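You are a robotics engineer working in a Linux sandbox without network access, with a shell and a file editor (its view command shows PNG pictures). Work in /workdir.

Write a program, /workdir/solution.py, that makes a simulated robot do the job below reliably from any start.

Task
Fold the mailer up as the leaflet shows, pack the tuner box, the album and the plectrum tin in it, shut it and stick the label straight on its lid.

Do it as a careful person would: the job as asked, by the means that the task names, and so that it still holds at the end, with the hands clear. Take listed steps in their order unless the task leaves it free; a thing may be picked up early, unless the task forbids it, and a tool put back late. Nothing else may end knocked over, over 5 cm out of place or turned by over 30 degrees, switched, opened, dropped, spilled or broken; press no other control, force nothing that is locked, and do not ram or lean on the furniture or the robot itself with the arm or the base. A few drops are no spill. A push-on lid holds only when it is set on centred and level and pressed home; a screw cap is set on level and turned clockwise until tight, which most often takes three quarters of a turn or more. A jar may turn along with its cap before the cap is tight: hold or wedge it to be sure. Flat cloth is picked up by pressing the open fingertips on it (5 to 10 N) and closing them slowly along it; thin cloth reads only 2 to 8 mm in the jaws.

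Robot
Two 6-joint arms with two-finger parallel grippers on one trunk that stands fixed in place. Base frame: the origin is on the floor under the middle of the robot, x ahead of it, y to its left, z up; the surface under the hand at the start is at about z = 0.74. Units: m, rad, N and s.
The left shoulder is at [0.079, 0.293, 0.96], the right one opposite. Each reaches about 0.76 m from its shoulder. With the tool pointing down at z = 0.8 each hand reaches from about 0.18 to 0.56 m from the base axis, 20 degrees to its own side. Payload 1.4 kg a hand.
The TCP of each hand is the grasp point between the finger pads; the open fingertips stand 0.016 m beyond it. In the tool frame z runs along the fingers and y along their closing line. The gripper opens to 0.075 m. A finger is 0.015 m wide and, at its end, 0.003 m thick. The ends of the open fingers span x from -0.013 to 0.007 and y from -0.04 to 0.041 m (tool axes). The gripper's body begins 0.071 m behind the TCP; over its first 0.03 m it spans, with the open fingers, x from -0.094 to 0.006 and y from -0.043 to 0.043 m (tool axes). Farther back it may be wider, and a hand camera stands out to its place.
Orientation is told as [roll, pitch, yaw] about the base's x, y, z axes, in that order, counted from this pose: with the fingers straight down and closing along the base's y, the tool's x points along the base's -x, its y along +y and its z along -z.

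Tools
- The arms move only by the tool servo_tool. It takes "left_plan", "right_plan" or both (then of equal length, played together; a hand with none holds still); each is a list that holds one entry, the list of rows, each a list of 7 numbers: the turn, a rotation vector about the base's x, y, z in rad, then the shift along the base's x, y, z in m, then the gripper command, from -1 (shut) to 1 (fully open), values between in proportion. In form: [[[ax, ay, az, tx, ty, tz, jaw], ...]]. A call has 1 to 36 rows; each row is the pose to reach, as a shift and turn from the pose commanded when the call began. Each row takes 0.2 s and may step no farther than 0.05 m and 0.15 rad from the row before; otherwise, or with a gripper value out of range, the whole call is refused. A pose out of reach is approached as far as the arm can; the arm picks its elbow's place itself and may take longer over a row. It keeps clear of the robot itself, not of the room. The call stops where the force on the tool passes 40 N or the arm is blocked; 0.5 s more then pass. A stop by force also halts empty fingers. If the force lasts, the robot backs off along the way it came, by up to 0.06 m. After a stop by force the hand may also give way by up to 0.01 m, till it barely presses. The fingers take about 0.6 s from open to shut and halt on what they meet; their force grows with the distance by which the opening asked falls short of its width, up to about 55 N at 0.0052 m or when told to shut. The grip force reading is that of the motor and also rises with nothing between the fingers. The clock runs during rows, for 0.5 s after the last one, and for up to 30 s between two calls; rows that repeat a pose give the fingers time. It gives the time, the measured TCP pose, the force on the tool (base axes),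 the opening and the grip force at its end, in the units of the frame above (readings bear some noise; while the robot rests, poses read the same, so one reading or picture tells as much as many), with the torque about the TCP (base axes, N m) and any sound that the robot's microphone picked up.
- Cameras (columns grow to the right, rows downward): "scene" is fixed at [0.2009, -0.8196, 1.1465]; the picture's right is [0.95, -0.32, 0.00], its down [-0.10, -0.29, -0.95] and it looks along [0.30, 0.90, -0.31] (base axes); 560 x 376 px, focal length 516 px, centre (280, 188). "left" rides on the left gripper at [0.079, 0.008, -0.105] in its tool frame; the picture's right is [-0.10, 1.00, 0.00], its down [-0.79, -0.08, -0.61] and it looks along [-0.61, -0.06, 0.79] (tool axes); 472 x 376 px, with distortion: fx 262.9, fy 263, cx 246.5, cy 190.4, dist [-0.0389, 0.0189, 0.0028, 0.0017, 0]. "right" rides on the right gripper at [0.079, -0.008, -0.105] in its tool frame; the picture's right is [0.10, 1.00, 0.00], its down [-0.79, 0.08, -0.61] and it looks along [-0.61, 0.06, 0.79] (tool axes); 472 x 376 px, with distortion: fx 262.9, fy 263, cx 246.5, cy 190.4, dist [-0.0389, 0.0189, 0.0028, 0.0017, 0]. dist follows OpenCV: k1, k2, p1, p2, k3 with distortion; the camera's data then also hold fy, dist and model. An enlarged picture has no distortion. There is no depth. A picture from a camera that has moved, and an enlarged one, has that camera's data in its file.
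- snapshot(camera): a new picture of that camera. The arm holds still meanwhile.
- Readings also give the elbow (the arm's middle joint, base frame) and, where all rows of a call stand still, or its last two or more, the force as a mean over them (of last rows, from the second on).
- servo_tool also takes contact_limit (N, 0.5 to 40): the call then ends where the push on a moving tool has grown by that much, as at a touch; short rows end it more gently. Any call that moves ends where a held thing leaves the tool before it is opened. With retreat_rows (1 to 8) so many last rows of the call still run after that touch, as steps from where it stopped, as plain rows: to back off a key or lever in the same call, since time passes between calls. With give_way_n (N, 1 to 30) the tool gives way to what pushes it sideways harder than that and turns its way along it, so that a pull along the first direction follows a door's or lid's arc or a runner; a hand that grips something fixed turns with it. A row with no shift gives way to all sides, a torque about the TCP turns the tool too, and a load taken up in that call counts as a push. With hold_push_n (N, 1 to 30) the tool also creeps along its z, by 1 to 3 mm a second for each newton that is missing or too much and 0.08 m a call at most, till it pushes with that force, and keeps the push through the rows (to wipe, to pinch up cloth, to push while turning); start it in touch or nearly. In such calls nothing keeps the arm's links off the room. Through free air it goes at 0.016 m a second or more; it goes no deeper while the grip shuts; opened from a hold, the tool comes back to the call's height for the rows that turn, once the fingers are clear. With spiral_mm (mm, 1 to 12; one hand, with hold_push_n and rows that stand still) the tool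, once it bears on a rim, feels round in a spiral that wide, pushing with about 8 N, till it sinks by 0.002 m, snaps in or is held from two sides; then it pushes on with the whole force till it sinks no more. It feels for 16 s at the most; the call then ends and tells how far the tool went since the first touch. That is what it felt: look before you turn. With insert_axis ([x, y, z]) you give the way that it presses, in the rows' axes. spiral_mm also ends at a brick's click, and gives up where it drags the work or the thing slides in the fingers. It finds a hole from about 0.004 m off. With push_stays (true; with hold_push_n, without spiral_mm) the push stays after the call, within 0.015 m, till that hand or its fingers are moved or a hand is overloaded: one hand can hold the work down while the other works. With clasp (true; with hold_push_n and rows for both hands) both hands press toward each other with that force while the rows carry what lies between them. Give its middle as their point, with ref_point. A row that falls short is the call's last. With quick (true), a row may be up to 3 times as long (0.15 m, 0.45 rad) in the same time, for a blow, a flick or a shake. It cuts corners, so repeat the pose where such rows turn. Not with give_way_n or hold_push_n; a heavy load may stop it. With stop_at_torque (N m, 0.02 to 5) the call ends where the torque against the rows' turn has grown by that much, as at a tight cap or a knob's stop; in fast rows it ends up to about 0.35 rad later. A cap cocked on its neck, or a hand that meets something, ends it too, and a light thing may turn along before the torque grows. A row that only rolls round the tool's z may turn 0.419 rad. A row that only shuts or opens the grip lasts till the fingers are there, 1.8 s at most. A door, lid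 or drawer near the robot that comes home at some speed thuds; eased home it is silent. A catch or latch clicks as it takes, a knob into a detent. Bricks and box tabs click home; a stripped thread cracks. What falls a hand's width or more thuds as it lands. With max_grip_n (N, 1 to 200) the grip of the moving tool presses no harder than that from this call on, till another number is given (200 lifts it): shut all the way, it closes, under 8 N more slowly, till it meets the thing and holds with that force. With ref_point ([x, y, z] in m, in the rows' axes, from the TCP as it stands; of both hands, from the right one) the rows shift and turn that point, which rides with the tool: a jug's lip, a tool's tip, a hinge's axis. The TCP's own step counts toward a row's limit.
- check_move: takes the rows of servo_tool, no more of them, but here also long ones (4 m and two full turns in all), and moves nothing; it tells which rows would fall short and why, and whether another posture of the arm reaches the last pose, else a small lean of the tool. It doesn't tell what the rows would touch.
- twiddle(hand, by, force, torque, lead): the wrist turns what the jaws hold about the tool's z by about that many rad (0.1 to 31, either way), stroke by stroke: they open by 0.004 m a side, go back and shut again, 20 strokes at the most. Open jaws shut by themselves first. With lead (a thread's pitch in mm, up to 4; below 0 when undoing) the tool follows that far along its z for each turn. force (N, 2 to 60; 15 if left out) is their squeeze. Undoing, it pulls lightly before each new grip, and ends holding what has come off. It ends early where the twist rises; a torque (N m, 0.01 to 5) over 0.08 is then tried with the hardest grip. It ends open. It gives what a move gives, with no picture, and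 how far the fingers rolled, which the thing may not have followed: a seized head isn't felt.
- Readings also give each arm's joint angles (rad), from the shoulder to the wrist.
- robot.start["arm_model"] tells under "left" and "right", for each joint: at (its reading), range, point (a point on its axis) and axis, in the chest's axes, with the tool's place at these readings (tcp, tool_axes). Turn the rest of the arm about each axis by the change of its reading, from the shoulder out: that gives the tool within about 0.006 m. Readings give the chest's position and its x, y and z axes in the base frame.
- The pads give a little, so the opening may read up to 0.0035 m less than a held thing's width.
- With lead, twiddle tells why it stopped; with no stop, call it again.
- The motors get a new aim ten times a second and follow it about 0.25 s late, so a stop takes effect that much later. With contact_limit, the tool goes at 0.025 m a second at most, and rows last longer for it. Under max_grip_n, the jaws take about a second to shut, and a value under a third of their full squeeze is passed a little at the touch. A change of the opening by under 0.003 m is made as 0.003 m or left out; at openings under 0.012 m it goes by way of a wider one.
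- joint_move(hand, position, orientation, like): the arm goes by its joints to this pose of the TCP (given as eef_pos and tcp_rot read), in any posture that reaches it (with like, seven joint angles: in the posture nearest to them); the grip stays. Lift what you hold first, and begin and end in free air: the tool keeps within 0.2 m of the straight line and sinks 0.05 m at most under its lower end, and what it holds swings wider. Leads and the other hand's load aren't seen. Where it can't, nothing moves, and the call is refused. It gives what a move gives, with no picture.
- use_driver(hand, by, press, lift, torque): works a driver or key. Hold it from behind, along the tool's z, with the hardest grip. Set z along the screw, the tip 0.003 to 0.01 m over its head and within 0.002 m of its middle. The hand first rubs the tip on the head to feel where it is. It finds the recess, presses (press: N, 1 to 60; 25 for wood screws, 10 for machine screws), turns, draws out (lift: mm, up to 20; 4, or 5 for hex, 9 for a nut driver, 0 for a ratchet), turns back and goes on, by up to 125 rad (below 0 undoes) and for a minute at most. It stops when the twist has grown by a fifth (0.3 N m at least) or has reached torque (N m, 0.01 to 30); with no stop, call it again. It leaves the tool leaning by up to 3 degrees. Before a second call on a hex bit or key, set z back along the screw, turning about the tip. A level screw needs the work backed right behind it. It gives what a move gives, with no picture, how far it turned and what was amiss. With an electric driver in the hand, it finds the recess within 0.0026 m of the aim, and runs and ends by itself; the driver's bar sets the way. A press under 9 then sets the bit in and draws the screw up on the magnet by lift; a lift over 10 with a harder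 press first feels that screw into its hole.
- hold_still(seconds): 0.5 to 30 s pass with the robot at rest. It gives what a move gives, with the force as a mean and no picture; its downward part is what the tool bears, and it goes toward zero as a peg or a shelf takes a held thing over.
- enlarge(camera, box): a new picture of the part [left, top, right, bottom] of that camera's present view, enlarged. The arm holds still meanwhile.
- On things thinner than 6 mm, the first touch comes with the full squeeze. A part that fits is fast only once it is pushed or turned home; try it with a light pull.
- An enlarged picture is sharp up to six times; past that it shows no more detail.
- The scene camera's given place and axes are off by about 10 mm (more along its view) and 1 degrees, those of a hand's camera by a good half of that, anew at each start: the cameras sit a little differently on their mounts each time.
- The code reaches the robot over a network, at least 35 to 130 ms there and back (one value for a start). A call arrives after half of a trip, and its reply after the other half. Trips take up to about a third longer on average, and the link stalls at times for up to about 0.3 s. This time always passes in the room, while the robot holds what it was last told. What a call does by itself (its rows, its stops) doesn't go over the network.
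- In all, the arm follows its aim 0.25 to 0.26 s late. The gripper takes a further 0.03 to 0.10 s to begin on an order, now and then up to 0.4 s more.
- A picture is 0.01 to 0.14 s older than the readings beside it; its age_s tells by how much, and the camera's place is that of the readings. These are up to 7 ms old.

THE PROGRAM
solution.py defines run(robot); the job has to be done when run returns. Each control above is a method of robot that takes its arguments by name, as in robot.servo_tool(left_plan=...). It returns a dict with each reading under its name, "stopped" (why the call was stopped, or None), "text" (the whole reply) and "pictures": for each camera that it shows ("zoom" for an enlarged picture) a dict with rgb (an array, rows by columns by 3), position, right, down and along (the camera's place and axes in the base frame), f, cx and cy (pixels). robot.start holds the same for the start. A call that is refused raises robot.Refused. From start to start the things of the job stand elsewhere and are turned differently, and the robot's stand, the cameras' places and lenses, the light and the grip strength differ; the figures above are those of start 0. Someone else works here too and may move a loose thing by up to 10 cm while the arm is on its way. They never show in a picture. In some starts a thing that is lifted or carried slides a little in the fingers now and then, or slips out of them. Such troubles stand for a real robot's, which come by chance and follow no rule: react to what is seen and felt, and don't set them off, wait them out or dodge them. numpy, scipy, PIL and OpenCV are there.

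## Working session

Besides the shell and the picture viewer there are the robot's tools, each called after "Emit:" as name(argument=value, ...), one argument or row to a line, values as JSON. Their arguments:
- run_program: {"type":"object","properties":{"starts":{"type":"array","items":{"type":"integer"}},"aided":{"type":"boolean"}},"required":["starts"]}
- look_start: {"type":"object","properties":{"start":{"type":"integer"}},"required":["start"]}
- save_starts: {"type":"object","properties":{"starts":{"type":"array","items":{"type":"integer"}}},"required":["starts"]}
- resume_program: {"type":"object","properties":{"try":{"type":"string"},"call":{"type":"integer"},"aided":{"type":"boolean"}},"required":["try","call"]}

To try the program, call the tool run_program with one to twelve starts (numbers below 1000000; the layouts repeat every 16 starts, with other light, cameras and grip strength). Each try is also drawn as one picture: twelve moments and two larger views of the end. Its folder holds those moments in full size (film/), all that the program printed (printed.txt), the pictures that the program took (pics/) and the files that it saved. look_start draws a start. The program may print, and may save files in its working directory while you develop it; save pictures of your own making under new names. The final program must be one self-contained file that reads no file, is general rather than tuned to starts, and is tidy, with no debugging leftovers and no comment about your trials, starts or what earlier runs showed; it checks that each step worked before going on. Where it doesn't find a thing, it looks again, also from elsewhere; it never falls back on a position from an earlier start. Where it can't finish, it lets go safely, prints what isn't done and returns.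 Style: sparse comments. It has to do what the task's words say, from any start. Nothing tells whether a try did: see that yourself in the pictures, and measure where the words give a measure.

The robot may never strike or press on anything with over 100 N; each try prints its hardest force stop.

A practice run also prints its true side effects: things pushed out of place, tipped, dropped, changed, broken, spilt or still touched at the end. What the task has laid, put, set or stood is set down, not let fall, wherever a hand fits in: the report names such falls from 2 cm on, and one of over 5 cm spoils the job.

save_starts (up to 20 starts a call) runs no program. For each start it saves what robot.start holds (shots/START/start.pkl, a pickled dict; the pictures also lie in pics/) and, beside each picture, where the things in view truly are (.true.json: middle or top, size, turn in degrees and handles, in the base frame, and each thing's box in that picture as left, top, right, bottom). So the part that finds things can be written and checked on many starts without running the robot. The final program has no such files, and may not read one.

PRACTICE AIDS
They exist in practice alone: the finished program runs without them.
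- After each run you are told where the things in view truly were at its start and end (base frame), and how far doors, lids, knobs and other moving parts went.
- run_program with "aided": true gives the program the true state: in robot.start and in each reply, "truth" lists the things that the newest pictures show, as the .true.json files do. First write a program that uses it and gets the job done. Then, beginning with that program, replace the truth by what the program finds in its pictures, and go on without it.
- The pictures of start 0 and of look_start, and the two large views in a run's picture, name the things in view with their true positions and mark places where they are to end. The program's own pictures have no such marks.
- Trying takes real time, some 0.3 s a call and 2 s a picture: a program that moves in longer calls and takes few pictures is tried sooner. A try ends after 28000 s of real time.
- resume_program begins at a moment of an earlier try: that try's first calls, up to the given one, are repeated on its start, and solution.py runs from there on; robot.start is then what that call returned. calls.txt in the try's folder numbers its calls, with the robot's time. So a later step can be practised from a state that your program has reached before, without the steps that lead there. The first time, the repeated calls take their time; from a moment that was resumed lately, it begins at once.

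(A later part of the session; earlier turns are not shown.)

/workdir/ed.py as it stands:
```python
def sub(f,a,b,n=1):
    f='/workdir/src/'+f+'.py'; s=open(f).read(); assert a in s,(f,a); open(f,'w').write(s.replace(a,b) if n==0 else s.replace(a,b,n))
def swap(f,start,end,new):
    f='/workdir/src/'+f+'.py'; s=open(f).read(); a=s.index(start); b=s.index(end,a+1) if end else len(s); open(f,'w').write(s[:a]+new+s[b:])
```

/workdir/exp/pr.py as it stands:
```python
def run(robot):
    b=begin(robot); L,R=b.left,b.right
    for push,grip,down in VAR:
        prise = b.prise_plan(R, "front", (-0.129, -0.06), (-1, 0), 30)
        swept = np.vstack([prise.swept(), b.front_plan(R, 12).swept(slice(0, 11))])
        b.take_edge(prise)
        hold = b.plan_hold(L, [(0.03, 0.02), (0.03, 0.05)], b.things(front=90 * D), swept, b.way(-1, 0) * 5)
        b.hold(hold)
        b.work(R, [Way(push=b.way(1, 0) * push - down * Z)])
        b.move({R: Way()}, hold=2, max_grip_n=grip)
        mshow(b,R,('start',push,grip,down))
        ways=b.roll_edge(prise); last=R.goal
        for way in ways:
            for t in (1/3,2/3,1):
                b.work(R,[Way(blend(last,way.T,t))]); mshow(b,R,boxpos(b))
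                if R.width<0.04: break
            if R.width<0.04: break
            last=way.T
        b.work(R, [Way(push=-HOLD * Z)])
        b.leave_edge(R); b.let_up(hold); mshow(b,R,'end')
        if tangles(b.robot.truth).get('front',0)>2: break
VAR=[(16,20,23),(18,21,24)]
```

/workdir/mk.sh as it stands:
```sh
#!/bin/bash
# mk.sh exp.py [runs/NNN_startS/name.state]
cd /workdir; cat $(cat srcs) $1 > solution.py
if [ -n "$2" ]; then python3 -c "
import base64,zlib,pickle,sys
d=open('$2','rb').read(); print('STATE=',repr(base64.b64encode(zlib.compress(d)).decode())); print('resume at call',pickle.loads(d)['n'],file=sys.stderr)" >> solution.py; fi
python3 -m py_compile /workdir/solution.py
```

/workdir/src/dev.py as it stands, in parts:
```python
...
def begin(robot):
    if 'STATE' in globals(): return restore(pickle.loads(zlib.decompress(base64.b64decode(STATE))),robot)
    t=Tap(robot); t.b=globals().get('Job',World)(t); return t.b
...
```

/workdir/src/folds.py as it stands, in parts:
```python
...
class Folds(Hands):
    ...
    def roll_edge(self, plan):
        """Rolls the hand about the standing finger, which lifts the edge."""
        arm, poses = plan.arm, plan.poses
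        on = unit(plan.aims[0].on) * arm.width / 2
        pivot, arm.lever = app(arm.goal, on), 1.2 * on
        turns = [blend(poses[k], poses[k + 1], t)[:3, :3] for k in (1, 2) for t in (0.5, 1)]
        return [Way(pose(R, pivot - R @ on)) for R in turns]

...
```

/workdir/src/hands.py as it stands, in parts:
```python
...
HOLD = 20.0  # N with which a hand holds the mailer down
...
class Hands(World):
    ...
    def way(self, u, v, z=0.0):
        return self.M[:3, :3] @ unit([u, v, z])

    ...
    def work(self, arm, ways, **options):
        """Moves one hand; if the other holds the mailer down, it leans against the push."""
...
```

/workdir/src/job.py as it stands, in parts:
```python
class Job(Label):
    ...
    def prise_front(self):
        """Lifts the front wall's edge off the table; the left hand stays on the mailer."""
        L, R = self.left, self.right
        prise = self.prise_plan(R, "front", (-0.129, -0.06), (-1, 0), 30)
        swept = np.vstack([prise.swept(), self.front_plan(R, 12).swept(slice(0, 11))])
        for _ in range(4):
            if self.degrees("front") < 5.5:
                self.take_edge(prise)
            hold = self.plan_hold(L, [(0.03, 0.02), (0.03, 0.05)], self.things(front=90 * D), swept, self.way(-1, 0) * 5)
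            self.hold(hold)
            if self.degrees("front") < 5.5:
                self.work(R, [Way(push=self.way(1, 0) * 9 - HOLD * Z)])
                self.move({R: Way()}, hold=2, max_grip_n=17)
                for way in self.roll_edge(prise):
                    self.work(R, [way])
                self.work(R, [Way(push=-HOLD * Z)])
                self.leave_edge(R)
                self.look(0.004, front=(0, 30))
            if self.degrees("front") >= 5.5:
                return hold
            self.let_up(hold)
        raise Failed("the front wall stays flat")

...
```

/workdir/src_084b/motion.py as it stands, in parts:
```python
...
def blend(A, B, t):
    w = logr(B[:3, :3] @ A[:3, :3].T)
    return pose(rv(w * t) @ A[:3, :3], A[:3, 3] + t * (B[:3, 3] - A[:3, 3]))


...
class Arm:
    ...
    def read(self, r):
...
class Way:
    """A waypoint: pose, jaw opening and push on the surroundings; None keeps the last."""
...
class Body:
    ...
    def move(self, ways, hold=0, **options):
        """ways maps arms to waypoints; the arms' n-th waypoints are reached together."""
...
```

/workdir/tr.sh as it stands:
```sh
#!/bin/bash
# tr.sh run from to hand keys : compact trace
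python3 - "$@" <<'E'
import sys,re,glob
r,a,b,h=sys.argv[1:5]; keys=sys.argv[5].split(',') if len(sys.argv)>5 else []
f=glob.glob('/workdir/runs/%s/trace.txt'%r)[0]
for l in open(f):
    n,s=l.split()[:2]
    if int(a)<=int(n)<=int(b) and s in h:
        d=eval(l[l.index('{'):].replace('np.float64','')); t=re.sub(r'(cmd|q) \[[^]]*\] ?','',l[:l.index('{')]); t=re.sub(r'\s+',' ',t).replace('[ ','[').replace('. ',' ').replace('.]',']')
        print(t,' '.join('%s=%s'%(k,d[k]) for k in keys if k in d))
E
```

```bash
cd /workdir && ./tr.sh 090_start50 132 150 lr box,front | cut -c1-170; python3 - <<'E'
s=open('/workdir/exp/pr.py').read()
s=s.replace('b.work(R, [Way(push=b.way(1, 0) * push - down * Z)])','b.move({R:Way(push=b.way(1, 0) * push - down * Z),L:Way(push=-5*b.way(1,0)-HOLD*Z)})')
s=s.replace("b.work(R,[Way(blend(last,way.T,t))])","b.move({R:Way(blend(last,way.T,t))})").replace('(1/3,2/3,1)','(1/2,1)')
import re
s=re.sub('VAR=.*','VAR=[(13,20,27),(13,23,27)]',s)
open('/workdir/exp/pr.py','w').write(s)
E
./mk.sh exp/pr.py runs/090_start52/s03.state
```

```text
132 r goal [-93.4 -55.7 4.3] at [-93 -54.3 6.6] push [2.5 0 -20 ] F [-3.2 -0.9 22 ] w 0.0745  box=[0.2, -3.3, 0.4, 0.0] front=1.3
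133 r goal [-93.4 -55.7 4.3] at [-92.8 -54.3 6.6] push [2.5 0 -20 ] F [-3.3 -1.8 22.4] w 0.0731  box=[0.2, -3.3, 0.4, 0.0] front=1.3
134 l goal [27.4 58.8 50.7] at [23.7 57.8 50 ] push [0 0 0] F [-2.6 -0 1.2] w 0.0  box=[0.2, -3.3, 0.4, 0.0] front=1.3
135 l goal [30 50 12] at [30.8 50.4 12.2] push [0 0 0] F [-2.3 0.3 1.3] w 0.0  box=[0.2, -3.3, 0.4, 0.0] front=1.3
136 l goal [30 50 -1] at [31.6 50.2 1 ] push [0 0 0] F [-2.7 0.8 2 ] w 0.0  box=[0.2, -3.3, 0.4, 0.0] front=1.3
137 l goal [31.6 50.2 1 ] at [34.7 49.9 3.9] push [0 0 -20] F [-0.2 -1.2 18.2] w 0.0  box=[0.2, -3.3, 0.4, 0.0] front=1.3
138 r goal [-92.8 -54.3 6.6] at [-93.6 -53.5 5.7] push [9 0 -20] F [-10.1 -0.8 20.4] w 0.0731  box=[0.2, -3.3, 0.4, 0.0] front=1.3
138 l goal [31.6 50.2 1 ] at [32.3 49.5 4.1] push [-6.7 -0 -20 ] F [6.5 -1 21 ] w 0.0  box=[0.2, -3.3, 0.4, 0.0] front=1.3
139 r goal [-92.8 -54.3 6.6] at [-93.6 -53.5 5.7] push [9 0 -20] F [-11 -1.8 20 ] w 0.0724  box=[0.2, -3.3, 0.4, 0.0] front=1.3
140 r goal [-92.6 -54.1 11.8] at [-93.1 -53.4 10.8] push [9 0 -20] F [-11.1 0.2 23.7] w 0.0722  box=[0.2, -3.3, 0.4, 0.0] front=10.2
140 l goal [31.6 50.2 1 ] at [32.4 49.5 4 ] push [-6.7 -0 -20 ] F [5.6 -1 21.2] w 0.0  box=[0.2, -3.3, 0.4, 0.0] front=10.2
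141 r goal [-91.6 -54.3 16.9] at [-91.8 -53.3 16.1] push [9 0 -20] F [-11.8 -1.1 22.8] w 0.0713  box=[0.2, -3.3, 0.4, 0.0] front=19.7
141 l goal [31.6 50.2 1 ] at [32.4 49.5 4 ] push [-6.7 -0 -20 ] F [5.9 -1 21.9] w 0.0  box=[0.2, -3.3, 0.4, 0.0] front=19.7
142 r goal [-90.2 -54 21.1] at [-89.9 -53.4 19.8] push [9 0 -20] F [-11.1 -0 22.3] w 0.0704  box=[0.2, -3.3, 0.4, 0.0] front=27.2
142 l goal [31.6 50.2 1 ] at [32.4 49.4 4 ] push [-6.7 -0 -20 ] F [5.6 0.3 23 ] w 0.0  box=[0.2, -3.3, 0.4, 0.0] front=27.2
144 r goal [-88.3 -54.1 25.2] at [-81.3 -49.8 16.6] push [9 0 -20] F [-8.3 1.6 18.3] w 0.0367  box=[0.2, -3.3, 0.4, 0.0] front=12.1
144 l goal [31.6 50.2 1 ] at [31.7 49.3 4 ] push [-6.7 -0 -20 ] F [5.8 0.1 21.7] w 0.0  box=[0.2, -3.3, 0.4, 0.0] front=12.1
144 r goal [-88.3 -54.1 25.2] at [-81.3 -49.8 16.6] push [9 0 -20] F [-8.3 1.6 18.3] w 0.0367  box=[0.2, -3.3, 0.4, 0.0] front=12.1
144 l goal [31.6 50.2 1 ] at [31.7 49.3 4 ] push [-6.7 -0 -20 ] F [5.8 0.1 21.7] w 0.0  box=[0.2, -3.3, 0.4, 0.0] front=12.1
145 r goal [-88.3 -54.1 25.2] at [-71.2 -49.6 12.5] push [0 0 -20] F [2.3 -0.8 18.5] w 0.0133  box=[0.2, -3.3, 0.4, 0.0] front=12.1
145 l goal [31.6 50.2 1 ] at [33.6 48.9 3.7] push [0 0 -20] F [0.7 0.1 22.6] w 0.0  box=[0.2, -3.3, 0.4, 0.0] front=12.1
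146 r goal [-88.3 -54.1 25.2] at [-97.2 -52.1 25.8] push [0 0 0] F [0.3 1 5.6] w 0.0745  box=[0.2, -3.3, 0.4, 0.0] front=12.1
147 r goal [-97.2 -52.1 55.8] at [-87.2 -40.7 59.1] push [0 0 0] F [2.3 1 0.5] w 0.0751  box=[0.2, -3.3, 0.4, 0.0] front=12.1resume at call 113
```

Emit:
resume_program(
  try="090_start52",
  call=113,
  aided=true,
)

```text
start 52: the program ran to its end; ended at 296 s after 61 calls; force stops 0; side effects: none; picture: runs/093_start52/film.png
truly, at the start (base frame, m): mailer middle [0.417, 0.001, 0.741], turned -85.0 degrees; tuner box middle [0.536, 0.284, 0.749], turned -3.0 degrees; mailer inside top [0.421, 0.002, 0.743], turned -85.0 degrees; album middle [0.648, 0.322, 0.748], turned 68.0 degrees; plectrum tin middle [0.405, 0.314, 0.748], turned 26.0 degrees; label middle [0.59, -0.22, 0.815], turned -90.0 degrees; mailer left inner wall middle [0.4, 0.21, 0.741], turned to 0.0 degrees (shut 90.0, open 0.0); mailer left wall top middle [0.403, 0.176, 0.741], turned to 0.0 degrees (shut 90.0, open 0.0); mailer left front ear middle [0.309, 0.128, 0.741], turned to -0.0 degrees (shut 90.0, open 0.0); mailer left outer wall middle [0.405, 0.141, 0.741], turned to 0.0 degrees (shut 90.0, open 0.0); mailer right inner wall middle [0.434, -0.207, 0.741], turned to 0.0 degrees (shut 90.0, open 0.0); mailer left back ear middle [0.502, 0.144, 0.741], turned to 0.0 degrees (shut 90.0, open 0.0); mailer right wall top middle [0.431, -0.173, 0.741], turned to 0.0 degrees (shut 90.0, open 0.0); mailer front wall middle [0.32, -0.007, 0.741], turned to 0.0 degrees (shut 90.0, open 0.0); mailer right front ear middle [0.332, -0.141, 0.741], turned to -0.0 degrees (shut 90.0, open 0.0); mailer right outer wall middle [0.429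, -0.138, 0.741], turned to 0.0 degrees (shut 90.0, open 0.0)
truly, at the end (base frame, m): mailer middle [0.401, 0.014, 0.741], turned -89.0 degrees; tuner box middle [0.513, 0.4, 0.749], turned 12.0 degrees; mailer inside top [0.405, 0.014, 0.743], turned -89.0 degrees; album middle [0.648, 0.322, 0.748], turned 68.0 degrees; plectrum tin middle [0.402, 0.396, 0.748], turned 17.0 degrees; label middle [0.59, -0.22, 0.815], turned -90.0 degrees; mailer front wall middle [0.303, 0.013, 0.745], turned to 6.7 degrees (shut 90.0, open 0.0); mailer left outer wall middle [0.399, 0.154, 0.742], turned to 0.4 degrees (shut 90.0, open 0.0); mailer right front ear middle [0.306, -0.122, 0.745], turned to 0.8 degrees (shut 90.0, open 0.0); mailer back wall middle [0.499, 0.015, 0.742], turned to 0.1 degrees (shut 90.0, open 0.0); mailer left back ear middle [0.496, 0.15, 0.742], turned to 0.0 degrees (shut 90.0, open 0.0); mailer left wall top middle [0.399, 0.189, 0.742], turned to 0.9 degrees (shut 90.0, open 0.0); mailer right outer wall middle [0.403, -0.126, 0.742], turned to 0.7 degrees (shut 90.0, open 0.0); mailer left front ear middle [0.303, 0.147, 0.745], turned to 0.0 degrees (shut 90.0, open 0.0); mailer left inner wall middle [0.398, 0.223, 0.743], turned to -0.0 degrees (shut 90.0, open 0.0); mailer right wall top middle [0.403, -0.161, 0.742], turned to 0.1 degrees (shut 90.0, open 0.0)
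truly, parts that move: mailer left inner wall turns from 90 (shut) to 0 (open) degrees: 0 at the start, 0 to 0 on the way, -0 at the end; mailer left wall top turns from 90 (shut) to 0 (open) degrees: 0 at the start, 0 to 1.1 on the way, 0.9 at the end; mailer left front ear turns from 90 (shut) to 0 (open) degrees: -0 at the start, -0 to -0 on the way, 0 at the end; mailer left outer wall turns from 90 (shut) to 0 (open) degrees: 0 at the start, 0 to 0.4 on the way, 0.4 at the end; mailer right inner wall turns from 90 (shut) to 0 (open) degrees: 0 at the start, 0 to 0 on the way, -0 at the end; mailer left back ear turns from 90 (shut) to 0 (open) degrees: 0 at the start, 0 to 0 on the way, 0 at the end; mailer right wall top turns from 90 (shut) to 0 (open) degrees: 0 at the start, 0 to 0.2 on the way, 0.1 at the end; mailer front wall turns from 90 (shut) to 0 (open) degrees: 0 at the start, 0 to 31.4 on the way, 6.7 at the end
```

```bash
cd /workdir && cat runs/093_start52/log.txt | cut -c1-200
```

```text
    plan front_plan r 1 [ 1  1  0  1  1  1  1  1  2  0  1  0  0  0  1 17]
132 ('start', 13, 20, 27) r goal [-91.9 -53.7   5.1] at [-90.6 -57.4   5.7] rot [-0.2 -1.3 -0.5] F [-14.6  -4.8  25.8] w 0.0703 {'top_l': 1.0}
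133 {'box': [3.1, -1.0, -0.9, 0.0]} r goal [-91.7 -53.6   7.6] at [-90.6 -56.3   7.7] rot [-0.4 -0.6 -0.2] F [-13.4  -2.8  24.8] w 0.07 {'front': 5.5}
134 {'box': [3.1, -1.0, -0.9, 0.0]} r goal [-91.6 -53.6  10.1] at [-90.3 -56.9   9.1] rot [-1.2 -0.8  0. ] F [-14.5  -1.9  26.7] w 0.07 {'front': 9.7}
135 {'box': [3.1, -1.0, -0.9, 0.0]} r goal [-91.2 -53.6  12.6] at [-89.4 -57.6  11.1] rot [-1.7 -1.   0.1] F [-14.2  -0.3  29. ] w 0.0696 {'front': 13.9}
136 {'box': [3.1, -1.0, -0.9, 0.0]} r goal [-90.7 -53.7  15.1] at [-78.7 -57.2  10.2] rot [-0.7 -2.2  1.2] F [-10.4   0.3  25.1] w 0.0473 {'front': 0.0}
137 {'box': [3.1, -1.0, -0.9, 0.0]} r goal [-90.  -53.6  17.2] at [-70.1 -57.1   8.3] rot [-0.7 -4.3  2. ] F [-8.8 -1.3 22.9] w 0.0297 {}
142 end r goal [-94.7 -56.   48. ] at [-90.8 -51.6  51.8] rot [1.2 0.4 0.2] F [ 0.7  0.3 -1.4] w 0.0749 {}
    plan front_plan r 1 [ 1  1  0  1  1  1  1  1  2  0  1  0  0  0  0 15]
161 ('start', 13, 23, 27) r goal [-96.2 -57.1   5.4] at [-94.7 -61.9   5.2] rot [-0.5 -0.8 -0.4] F [-13.8  -1.5  23.3] w 0.0661 {}
162 {'box': [1.5, 2.9, -1.1, 0.0]} r goal [-96.1 -57.    7.7] at [-94.7 -61.6   7.8] rot [-0.6 -0.6  0. ] F [-12.7  -0.9  20.5] w 0.0648 {'front': 4.9}
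163 {'box': [1.5, 2.9, -1.1, 0.0]} r goal [-96.  -56.8  10.1] at [-96.6 -62.4   9.3] rot [-1.6 -0.3  0.5] F [-13.7  -0.3  19.6] w 0.0609 {'front': 8.8}
164 {'box': [1.5, 2.9, -0.1, 0.0]} r goal [-95.5 -56.9  12.4] at [-97.  -62.5  10.1] rot [-2.2 -0.7  0.6] F [-14.2  -0.2  27.2] w 0.0598 {'front': 12.2}
165 {'box': [2.5, 2.9, -0.1, 0.0]} r goal [-95.1 -57.   14.7] at [-96.9 -63.   12.1] rot [-2.4 -0.5  0.6] F [-14.2  -0.4  27.3] w 0.0588 {'front': 16.4}
166 {'box': [2.5, 2.9, -0.1, 0.0]} r goal [-94.5 -56.9  16.6] at [-96.3 -63.5  13.6] rot [-2.5 -0.5  1.2] F [-15.2  -1.5  27.2] w 0.0588 {'front': 19.8}
167 {'box': [2.5, 2.9, -0.1, 0.0]} r goal [-93.8 -56.8  18.6] at [-95.5 -63.7  15.3] rot [-2.7 -0.5  1.6] F [-15.   -0.3  27. ] w 0.0588 {'front': 23.3}
168 {'box': [2.5, 2.9, -0.1, 0.0]} r goal [-92.9 -56.8  20.4] at [-94.7 -64.1  16.6] rot [-2.5 -0.6  1.6] F [-15.   -0.2  27.7] w 0.0588 {'front': 26.5}
169 {'box': [2.5, 2.9, -0.1, 0.0]} r goal [-92.1 -56.8  22.3] at [-93.5 -63.9  18.3] rot [-2.4 -0.5  1.6] F [-15.7  -0.6  27.4] w 0.0588 {'front': 30.2}
174 end r goal [-109.2  -63.9   55.8] at [-106.7  -60.7   66.3] rot [1.  0.5 0.1] F [ 0.9  0.6 -0.2] w 0.0749 {'front': 6.7}
```

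```bash
cd /workdir && python3 - <<'E'
from ed import *
sub('job','''                self.work(R, [Way(push=self.way(1, 0) * 9 - HOLD * Z)])
                self.move({R: Way()}, hold=2, max_grip_n=17)
                for way in self.roll_edge(prise):
                    self.work(R, [way])
                self.work(R, [Way(push=-HOLD * Z)])
''','''                self.move({R: Way(push=self.way(1, 0) * 12 - 26 * Z), L: Way(push=self.way(-1, 0) * 5 - HOLD * Z)})
                self.move({R: Way()}, hold=2, max_grip_n=18)
                for way in self.roll_edge(prise):
                    if R.width > 0.05:
                        self.move({R: way})
                        self.move({R: Way()}, max_grip_n=25)
                self.work(R, [Way(push=-HOLD * Z)])
''')
E
cat > exp/pr2.py <<'E'
def run(robot):
    b=begin(robot); b.loose={}; b.prise_front()
E
./mk.sh exp/pr2.py runs/090_start52/s03.state
```

```text
resume at call 113
```

Emit:
resume_program(
  try="090_start52",
  call=113,
  aided=true,
)

```text
start 52: the program ran to its end; ended at 291 s after 64 calls; force stops 0; side effects: ml box is still touched; picture: runs/094_start52/film.png
truly, at the start (base frame, m): mailer middle [0.417, 0.001, 0.741], turned -85.0 degrees; tuner box middle [0.536, 0.284, 0.749], turned -3.0 degrees; mailer inside top [0.421, 0.002, 0.743], turned -85.0 degrees; album middle [0.648, 0.322, 0.748], turned 68.0 degrees; plectrum tin middle [0.405, 0.314, 0.748], turned 26.0 degrees; label middle [0.59, -0.22, 0.815], turned -90.0 degrees; mailer left inner wall middle [0.4, 0.21, 0.741], turned to 0.0 degrees (shut 90.0, open 0.0); mailer left wall top middle [0.403, 0.176, 0.741], turned to 0.0 degrees (shut 90.0, open 0.0); mailer left front ear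 middle [0.309, 0.128, 0.741], turned to -0.0 degrees (shut 90.0, open 0.0); mailer left outer wall middle [0.405, 0.141, 0.741], turned to 0.0 degrees (shut 90.0, open 0.0); mailer right inner wall middle [0.434, -0.207, 0.741], turned to 0.0 degrees (shut 90.0, open 0.0); mailer left back ear middle [0.502, 0.144, 0.741], turned to 0.0 degrees (shut 90.0, open 0.0); mailer right wall top middle [0.431, -0.173, 0.741], turned to 0.0 degrees (shut 90.0, open 0.0); mailer front wall middle [0.32, -0.007, 0.741], turned to 0.0 degrees (shut 90.0, open 0.0); mailer right front ear middle [0.332, -0.141, 0.741], turned to -0.0 degrees (shut 90.0, open 0.0); mailer right outer wall middle [0.429, -0.138, 0.741], turned to 0.0 degrees (shut 90.0, open 0.0)
truly, at the end (base frame, m): mailer middle [0.4, 0.014, 0.741], turned -89.0 degrees; tuner box middle [0.513, 0.4, 0.749], turned 12.0 degrees; mailer inside top [0.404, 0.014, 0.743], turned -89.0 degrees; album middle [0.648, 0.322, 0.748], turned 68.0 degrees; plectrum tin middle [0.402, 0.396, 0.748], turned 17.0 degrees; label middle [0.59, -0.22, 0.815], turned -90.0 degrees; mailer left outer wall middle [0.399, 0.154, 0.741], turned to 0.0 degrees (shut 90.0, open 0.0); mailer front wall middle [0.303, 0.013, 0.745], turned to 7.2 degrees (shut 90.0, open 0.0); mailer back wall middle [0.498, 0.015, 0.742], turned to 0.3 degrees (shut 90.0, open 0.0); mailer left back ear middle [0.496, 0.15, 0.742], turned to 0.0 degrees (shut 90.0, open 0.0); mailer right front ear middle [0.305, -0.122, 0.745], turned to 0.1 degrees (shut 90.0, open 0.0); mailer left wall top middle [0.398, 0.189, 0.742], turned to 0.9 degrees (shut 90.0, open 0.0); mailer left front ear middle [0.302, 0.148, 0.745], turned to 0.0 degrees (shut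 90.0, open 0.0); mailer right outer wall middle [0.402, -0.126, 0.742], turned to 0.8 degrees (shut 90.0, open 0.0); mailer left inner wall middle [0.398, 0.223, 0.742], turned to -0.0 degrees (shut 90.0, open 0.0); mailer right wall top middle [0.402, -0.161, 0.742], turned to 0.2 degrees (shut 90.0, open 0.0)
truly, parts that move: mailer left inner wall turns from 90 (shut) to 0 (open) degrees: 0 at the start, 0 to 0 on the way, -0 at the end; mailer left wall top turns from 90 (shut) to 0 (open) degrees: 0 at the start, 0 to 1.1 on the way, 0.9 at the end; mailer left front ear turns from 90 (shut) to 0 (open) degrees: -0 at the start, -0 to -0 on the way, 0 at the end; mailer left outer wall turns from 90 (shut) to 0 (open) degrees: 0 at the start, 0 to 0.1 on the way, 0 at the end; mailer right inner wall turns from 90 (shut) to 0 (open) degrees: 0 at the start, 0 to 0 on the way, -0 at the end; mailer left back ear turns from 90 (shut) to 0 (open) degrees: 0 at the start, 0 to 0 on the way, 0 at the end; mailer right wall top turns from 90 (shut) to 0 (open) degrees: 0 at the start, 0 to 0.2 on the way, 0.2 at the end; mailer front wall turns from 90 (shut) to 0 (open) degrees: 0 at the start, 0 to 31.9 on the way, 7.2 at the end
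```

```bash
cd /workdir && cat runs/094_start52/log.txt | cut -c1-200; ./tr.sh 094_start52 128 200 r box,front | grep "push .12" | cut -c1-170
```

```text
    plan front_plan r 1 [ 1  1  0  1  1  1  1  1  2  0  1  0  0  0  1 17]
    sight 117 r 0.69 [-6.4 -0.4  0. ]
  look 141 3 share 0.73 moved [ 3. -1.] -0.5 err [-1.9 -2.6] 0.6 front 1/1.5(0.9)
  look 177 3 share 0.76 moved [ 4. -2.] -0.1 err [-1.8 -2.6] -0.0 front 8/7.2(0.9)
130 r goal [-90.8 -54.3 4.7] at [-89.4 -57.8 5.6] push [12 0 -26] F [-14.6 -3.6 25.4] w 0.07  box=[4.9, 1.3, -1.1, 0.0]
131 r goal [-90.8 -54.3 4.7] at [-89.1 -57.8 5.6] push [12 0 -26] F [-14.6 -3.4 25.8] w 0.0696  box=[4.9, 1.3, -1.1, 0.0]
132 r goal [-90.6 -54.1 9.7] at [-89.1 -57.3 9.3] push [12 0 -26] F [-13.1 -2 26 ] w 0.0696  box=[4.9, 1.3, -1.1, 0.0] front=10.0
133 r goal [-90.6 -54.1 9.7] at [-91 -57.4 9.4] push [12 0 -26] F [-12.2 -2.1 25.4] w 0.0655  box=[4.9, 1.3, -1.1, 0.0] front=10.7
134 r goal [-89.7 -54.2 14.6] at [-67.2 -56.3 5.1] push [12 0 -26] F [-2.9 -2.2 19.9] w 0.0053  box=[4.9, 1.3, -1.1, 0.0] front=1.5
135 r goal [-89.7 -54.2 14.6] at [-63.6 -55.2 4.3] push [12 0 -26] F [-6.5 -1 20.9] w 0.0  box=[4.9, 1.3, -1.1, 0.0] front=1.1
162 r goal [-92.8 -57.3 5.2] at [-91.3 -61.3 5.9] push [12 0 -26] F [-14.1 -3.8 24.6] w 0.0651  box=[5.5, 0.3, -1.1, 0.0] front=1.6
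163 r goal [-92.8 -57.3 5.2] at [-91.2 -61.4 6 ] push [12 0 -26] F [-14.2 -3.3 24.2] w 0.0648  box=[5.5, 0.3, -1.1, 0.0] front=1.6
164 r goal [-92.6 -57.1 9.9] at [-91 -60.9 8.7] push [12 0 -26] F [-13.2 -1.9 25.3] w 0.0648  box=[5.5, 0.3, -1.1, 0.0] front=10.2
165 r goal [-92.6 -57.1 9.9] at [-91.9 -60.6 9.3] push [12 0 -26] F [-12.3 -1.2 28.9] w 0.0626  box=[5.5, 0.3, -1.1, 0.0] front=10.7
166 r goal [-91.8 -57.3 14.5] at [-92.2 -61.9 12.1] push [12 0 -26] F [-13.1 -1.6 25.3] w 0.0598  box=[5.5, 0.3, -1.1, 0.0] front=17.8
167 r goal [-91.8 -57.3 14.5] at [-92.6 -61.9 12.4] push [12 0 -26] F [-13.3 -2.1 24.3] w 0.0592  box=[5.5, 0.3, -1.1, 0.0] front=18.1
168 r goal [-90.5 -57 18.3] at [-91.3 -62.8 14.6] push [12 0 -26] F [-13.5 -1.3 26 ] w 0.0592  box=[5.5, 0.3, -1.1, 0.0] front=24.0
169 r goal [-90.5 -57 18.3] at [-91.3 -62.7 14.9] push [12 0 -26] F [-14.4 -1.2 25.7] w 0.0592  box=[5.5, 0.3, -1.1, 0.0] front=24.4
170 r goal [-88.8 -57.2 21.9] at [-89.3 -63.1 17.6] push [12 0 -26] F [-14.1 -0.9 24.8] w 0.0592  box=[5.5, 0.3, -1.1, 0.0] front=30.9
171 r goal [-88.8 -57.2 21.9] at [-89.3 -63 17.9] push [12 0 -26] F [-14.5 -0.8 24.6] w 0.0592  box=[5.5, 0.3, -1.1, 0.0] front=31.0
```

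```bash
cd /workdir && sed -i 's/(-0.129, -0.06), (-1, 0), 30)/(-0.129, -0.06), (-1, 0), 33)/' src/job.py; for d in runs/084_start* runs/090_start*; do echo -n "$(basename $d): "; grep "== 1[123] " $d/log.txt | sed 's/.*call \([0-9]*\) t.*) /\1 /; s/  */ /g' | tr '\n' '|'; echo; done; awk '/== 11 /{f=1} /== 13 /{f=0} f' runs/090_start52/log.txt | cut -c1-150;  ./tr.sh 090_start52 815 870 l box | cut -c1-130
```

```text
084_start33: 455 tuner [ -4 -37 12] -89/0|483 tuner [ -5 -38 12] -89/0 album [ -4 -36 29] -88/0|511 tuner [ -5 -38 12] -89/0 album [ -4 -36 29] -88/0 plect [ 1 46 11] -90/0|
084_start36: 685 tuner [ 2 -43 12] -89/0|713 tuner [ 2 -44 12] -89/0 album [ 0 -26 29] -86/0|741 tuner [ 2 -44 12] -89/0 album [ 0 -28 29] -88/0 plect [ 3 47 11] 88/0|
084_start38: 470 tuner [ -2 -41 12] 89/0|498 tuner [ 0 -42 12] -90/0 album [ -5 -32 29] -90/0|526 tuner [ 0 -42 12] -90/0 album [ -5 -32 29] -90/0 plect [-3 50 11] -89/0|
084_start39: 
084_start41: 505 tuner [ 0 -38 12] 88/0|534 tuner [ 0 -38 12] 88/0 album [ -5 -28 29] -88/0|560 tuner [ 0 -38 12] 88/0 album [ -5 -28 29] -88/0 plect [-6 50 11] -90/0|
084_start42: 
084_start46: 538 tuner [ -4 -41 12] 88/0|566 tuner [ -4 -41 12] 88/0 album [ 0 -36 29] -90/0|593 tuner [ -4 -41 12] 88/0 album [ 0 -36 29] -90/0 plect [-3 48 11] 89/0|
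084_start47: 521 tuner [ -1 -40 12] 88/0|549 tuner [ 0 -41 12] 88/0 album [ -1 -32 29] -89/0|574 tuner [ 0 -41 12] 88/0 album [ -1 -32 29] -89/0 plect [-2 51 11] -90/0|
090_start48: 488 tuner [ -2 -40 12] -90/0|518 tuner [ -2 -40 12] -90/0 album [ -5 -30 29] 87/0|546 tuner [ -2 -40 12] -90/0 album [ -5 -30 29] 87/0 plect [-3 52 11] 89/0|
090_start50: 481 tuner [ 1 -42 12] -87/0|506 tuner [ 1 -43 12] -87/0 album [ 0 -28 29] -89/0|534 tuner [ 1 -43 12] -87/0 album [ 0 -28 29] -89/0 plect [ 1 47 11] -89/0|
090_start51: 443 tuner [ -3 -43 12] -89/0|496 tuner [ -3 -43 12] -89/0 album [ -2 -40 29] -88/0|524 tuner [ -3 -43 12] -89/0 album [ -2 -40 29] -88/0 plect [-3 42 11] -87/0|
090_start52: 792 tuner [ 1 -38 12] -90/0|843 tuner [ 1 -38 12] -90/0 album [ 0 -19 29] -86/0|870 tuner [ 1 -58 12] 89/0 album [ 1 -27 29] -90/0 plect [ 2 47 11] 89/0|
090_start53: 567 tuner [ -1 -39 12] -90/0|593 tuner [ -1 -39 12] -90/0 album [ -2 -30 29] -89/0|620 tuner [ -1 -39 12] -90/0 album [ -2 -30 29] -89/0 plect [-1 50 11] -90/0|
090_start55: 518 tuner [ -1 -37 12] 88/0|546 tuner [ -1 -38 12] 89/0 album [ -3 -26 29] -89/0|573 tuner [ -1 -38 12] 89/0 album [ -3 -26 29] -89/0 plect [-4 54 11] 89/180|
090_start56: 469 tuner [ 1 -41 12] -90/0|496 tuner [ 1 -41 12] -89/0 album [ -1 -31 29] -89/0|542 tuner [ 1 -41 12] -89/0 album [ -1 -31 29] -89/0 plect [ 1 49 11] 89/0|
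090_start57: 454 tuner [ -4 -37 12] 89/0|481 tuner [ -4 -37 12] 89/0 album [ 0 -35 29] -89/0|507 tuner [ -4 -36 12] 89/0 album [ 1 -35 29] -89/0 plect [ 1 44 11] -83/0|
090_start58: 417 tuner [ -1 -42 12] -90/0|445 tuner [ -1 -42 12] -90/0 album [ 1 -39 29] -89/0|474 tuner [ -1 -42 12] -90/0 album [ 1 -39 29] -89/0 plect [ 4 49 11] 88/0|
090_start59: 477 tuner [ 2 -39 12] 88/0|
090_start60: 556 tuner [ -2 -40 12] -89/0|584 tuner [ -2 -40 12] -89/0 album [ 0 -34 29] -88/0|633 tuner [ -2 -40 12] -89/0 album [ 0 -34 29] -88/0 plect [ 1 50 11] -89/0|
090_start61: 469 tuner [ -1 -42 12] 89/0|494 tuner [ -1 -42 12] 89/0 album [ 0 -38 29] -89/0|521 tuner [ -1 -42 12] 89/0 album [ 0 -38 29] -89/0 plect [ 2 44 11] 89/0|
== 11 pack the tuner box | call 792 t 1459 | (0.375 0.013 -4) tuner [  1 -38  12] -90/0
     item album 1.0433416 0.44
     item album 1.0321758 0.44
     item album 0.13758248 0.12
     item album 0.03980046 0.07
     item album 0.7695268 0.25
     item album 1.0501113 0.42
     item album 1.0451032 0.43
    plan put_plan l 0 [ 0  0  3 17]
     item album 1.0318168 0.49
  look 843 3 share 0.70 moved [0. 0.] 0.0 err [4.1 0.3] 0.1 top_l 88/92.9(0.7) inner_l 91/86.4(0.0) top_r 88/93.9(0.9)
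== 12 pack the album | call 843 t 1548 | (0.375 0.013 -4) tuner [  1 -38  12] -90/0 album [  0 -19  29] -86/0
     item plectrum tin 1.0934315 0.57
    plan put_plan l 0 [ 0  0  1 33]
     item plectrum tin 1.1200142 0.64
  look 870 3 share 0.70 moved [ 0. -0.] 0.0 err [4.2 0.3] 0.1 top_l 88/92.9(0.8) inner_l 91/86.4(0.0) top_r 88/93.8(0.9)
815 l goal [252.6 307.6 52 ] at [252.7 310.4 52.6] push [0 0 0] F [-4.4 0.2 0.1] w 0.0661  box=[-4.0, -0.6, -0.1, 0.0]
816 l goal [252.6 307.6 52 ] at [260.5 307.5 59.1] push [0 0 0] F [-2.3 0.5 0.9] w 0.0661  box=[-4.0, -0.6, -0.1, 0.0]
818 l goal [256.6 320.9 52 ] at [256.6 319.6 51.9] push [0 0 0] F [-5 -0.5 0.2] w 0.0661  box=[-4.0, -0.6, -0.1, 0.0]
820 l goal [257.6 322.4 52 ] at [260.9 321 53.1] push [0 0 0] F [-4.4 0.4 0.6] w 0.0661  box=[-4.0, -0.6, -0.1, 0.0]
821 l goal [257.5 322.4 11 ] at [262.1 320.2 15.1] push [0 0 0] F [-3.2 -0.4 0.8] w 0.0661  box=[-4.0, -0.6, -0.1, 0.0]
822 l goal [257.5 322.4 11 ] at [259.3 320.9 10.6] push [0 0 0] F [0.3 0.4 0.2] w 0.0661  box=[-4.0, -0.6, -0.1, 0.0]
823 l goal [257.5 322.4 11 ] at [254.9 321.8 8.2] push [0 0 0] F [2.2 -0.2 -0.7] w 0.0661  box=[-4.0, -0.6, -0.1, 0.0]
824 l goal [257.5 322.4 11 ] at [254.3 322.3 8.2] push [0 0 0] F [2.6 -0.2 -0.4] w 0.0661  box=[-4.0, -0.6, -0.1, 0.0]
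825 l goal [257.5 322.4 -2 ] at [254.4 323.1 5.7] push [0 0 0] F [-1.4 -2.1 7.4] w 0.0661  box=[-4.0, -0.6, -0.1, 0.0]
826 l goal [254.4 323.1 7.7] at [254 322.9 7.4] push [0 0 0] F [2 0.5 -0.6] w 0.0661  box=[-4.0, -0.6, -0.1, 0.0]
827 l goal [254.4 323.1 7.7] at [249.9 323.5 6.9] push [0 0 0] F [0.5 -0.4 0.8] w 0.0403  box=[-4.0, -0.6, -0.1, 0.0]
828 l goal [254.4 323.1 47.7] at [254.2 322.8 42.1] push [0 0 0] F [0.2 0.7 -1.5] w 0.0403  box=[-4.0, -0.6, -0.1, 0.0]
829 l goal [-18 224.3 94.9] at [-25 224.8 92.7] push [0 0 0] F [1.8 0.3 -0.9] w 0.0403  box=[-4.0, -0.6, -0.1, 0.0]
830 l goal [-17.6 -11.6 94.8] at [-19.5 -10.7 90.1] push [0 0 0] F [-2.2 0.9 1.2] w 0.0403  box=[-4.0, -0.6, -0.1, 0.0]
831 l goal [-5.2 -11.8 40.7] at [-10.4 -7 34.3] push [0 0 0] F [-0.3 0.4 0.3] w 0.0403  box=[-4.0, -0.6, -0.1, 0.0]
832 l goal [-5.2 -11.8 37.7] at [-8.4 -7.7 32.3] push [0 0 0] F [-0.2 1 0 ] w 0.0403  box=[-4.0, -0.6, -0.1, 0.0]
833 l goal [-5.2 -11.8 37.7] at [-6.9 -9.6 34 ] push [0 0 0] F [0.4 -0.6 -1.5] w 0.0403  box=[-4.0, -0.6, -0.1, 0.0]
834 l goal [-5.2 -11.8 37.7] at [-7.9 -11.8 34.6] push [0 0 0] F [-0.5 0.7 -1.8] w 0.0403  box=[-4.0, -0.6, -0.1, 0.0]
835 l goal [-5.2 -11.8 37.7] at [-5.4 -12.5 38.8] push [0 0 0] F [-0.3 -0.7 -2.5] w 0.0403  box=[-4.0, -0.6, -0.1, 0.0]
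836 l goal [-5.2 -11.8 24.7] at [-6.3 -13.8 29.4] push [0 0 0] F [-0.6 2.1 6.3] w 0.0395  box=[-4.0, -0.6, -0.1, 0.0]
837 l goal [-6.3 -13.8 29.4] at [-5.7 -15.2 30.5] push [0 0 0] F [-0 -0.7 -0.7] w 0.0497  box=[-4.0, -0.6, -0.1, 0.0]
838 l goal [-17.6 -11.6 94.8] at [-16.4 -14.9 96 ] push [0 0 0] F [0.5 -0.2 -0.8] w 0.0497  box=[-4.0, -0.6, -0.1, 0.0]
840 l goal [-82 212.8 380.6] at [-84.2 213.2 384.6] push [0 0 0] F [0.4 -1 -2.3] w 0.0497  box=[-4.0, -0.6, -0.1, 0.0]
844 l goal [-6.4 383.9 51.9] at [-14.4 382.8 47.4] push [0 0 0] F [-0.2 -0.4 1.1] w 0.0707  box=[-4.0, -0.7, -0.1, 0.0]
845 l goal [-6.4 383.9 51.9] at [-3.2 385.5 51.7] push [0 0 0] F [0.4 0.5 -1.3] w 0.0707  box=[-4.0, -0.7, -0.1, 0.0]
846 l goal [-6.4 383.9 51.9] at [-2.8 385.6 52.9] push [0 0 0] F [2.4 1.4 -1 ] w 0.0707  box=[-4.0, -0.7, -0.1, 0.0]
848 l goal [-5.4 382.9 51.9] at [-4.5 383.2 52.1] push [0 0 0] F [-0.2 1 -1.1] w 0.0707  box=[-4.0, -0.7, -0.1, 0.0]
849 l goal [-5.5 382.9 11.1] at [-7.4 380.6 9.2] push [0 0 0] F [-2 -0.9 1.1] w 0.0707  box=[-4.0, -0.7, -0.1, 0.0]
850 l goal [-5.5 382.9 11.1] at [-2.3 382.9 11.5] push [0 0 0] F [-1.6 -1.3 -0.3] w 0.0707  box=[-4.0, -0.7, -0.1, 0.0]
851 l goal [-5.5 382.9 11.1] at [-8.2 380.6 9.1] push [0 0 0] F [1.9 1.5 -1.7] w 0.0707  box=[-4.0, -0.7, -0.1, 0.0]
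852 l goal [-5.5 382.9 11.1] at [-8.2 380.4 10.1] push [0 0 0] F [1.3 0.2 -2 ] w 0.0707  box=[-4.0, -0.7, -0.1, 0.0]
853 l goal [-5.5 382.9 -1.9] at [-7.8 381.5 1.6] push [0 0 0] F [-0.4 -0.3 9 ] w 0.0703  box=[-4.0, -0.7, -0.1, 0.0]
854 l goal [-7.8 381.5 3.6] at [-7.5 380.7 2.6] push [0 0 0] F [1.8 0.6 -2 ] w 0.0707  box=[-4.0, -0.7, -0.1, 0.0]
855 l goal [-7.8 381.5 3.6] at [-7.3 380.6 2.9] push [0 0 0] F [0.4 0.9 -0.4] w 0.0444  box=[-4.0, -0.7, -0.1, 0.0]
856 l goal [-7.8 381.5 43.6] at [-5.1 380.6 45.4] push [0 0 0] F [-0.4 -0.4 -0.8] w 0.0444  box=[-4.0, -0.7, -0.1, 0.0]
857 l goal [-17.3 202.5 90.9] at [-21.2 204.3 90.2] push [0 0 0] F [3.1 0.2 -0.8] w 0.0444  box=[-4.0, -0.7, -0.1, 0.0]
858 l goal [-17.3 48.5 90.9] at [-17.9 48.3 88.9] push [0 0 0] F [-1.8 1.5 0.3] w 0.0444  box=[-4.0, -0.7, -0.1, 0.0]
859 l goal [-1.5 48.5 18.7] at [-4.8 55.4 16.1] push [0 0 0] F [0 -0.5 0.2] w 0.0444  box=[-4.0, -0.7, -0.1, 0.0]
860 l goal [-1.5 48.5 15.7] at [-2.5 53.9 12.8] push [0 0 0] F [0.8 -0.8 1.4] w 0.0444  box=[-4.0, -0.7, -0.1, 0.0]
861 l goal [-1.5 48.5 15.7] at [-2.8 51.4 12.7] push [0 0 0] F [0.6 0.5 -2 ] w 0.0444  box=[-4.0, -0.7, -0.1, 0.0]
862 l goal [-1.5 48.5 15.7] at [-1.3 48.4 14.7] push [0 0 0] F [1.8 0.2 -1.9] w 0.0444  box=[-4.0, -0.7, -0.1, 0.0]
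863 l goal [-1.5 48.5 2.7] at [-3.7 48 9.4] push [0 0 0] F [-1.1 1.1 6.8] w 0.0444  box=[-4.0, -0.7, -0.1, 0.0]
864 l goal [-3.7 48 9.4] at [-2.1 47.4 10.6] push [0 0 0] F [0.3 0.7 1.3] w 0.0553  box=[-4.0, -0.7, -0.1, 0.0]
865 l goal [-17.3 48.5 90.9] at [-15.7 47.4 91.6] push [0 0 0] F [-0.4 -0.5 -1.1] w 0.0553  box=[-4.0, -0.7, -0.1, 0.0]
867 l goal [-81.9 212.8 380.6] at [-84.5 210.7 384.4] push [0 0 0] F [0.3 -0.8 -2.1] w 0.0553  box=[-4.0, -0.7, -0.1, 0.0]
```

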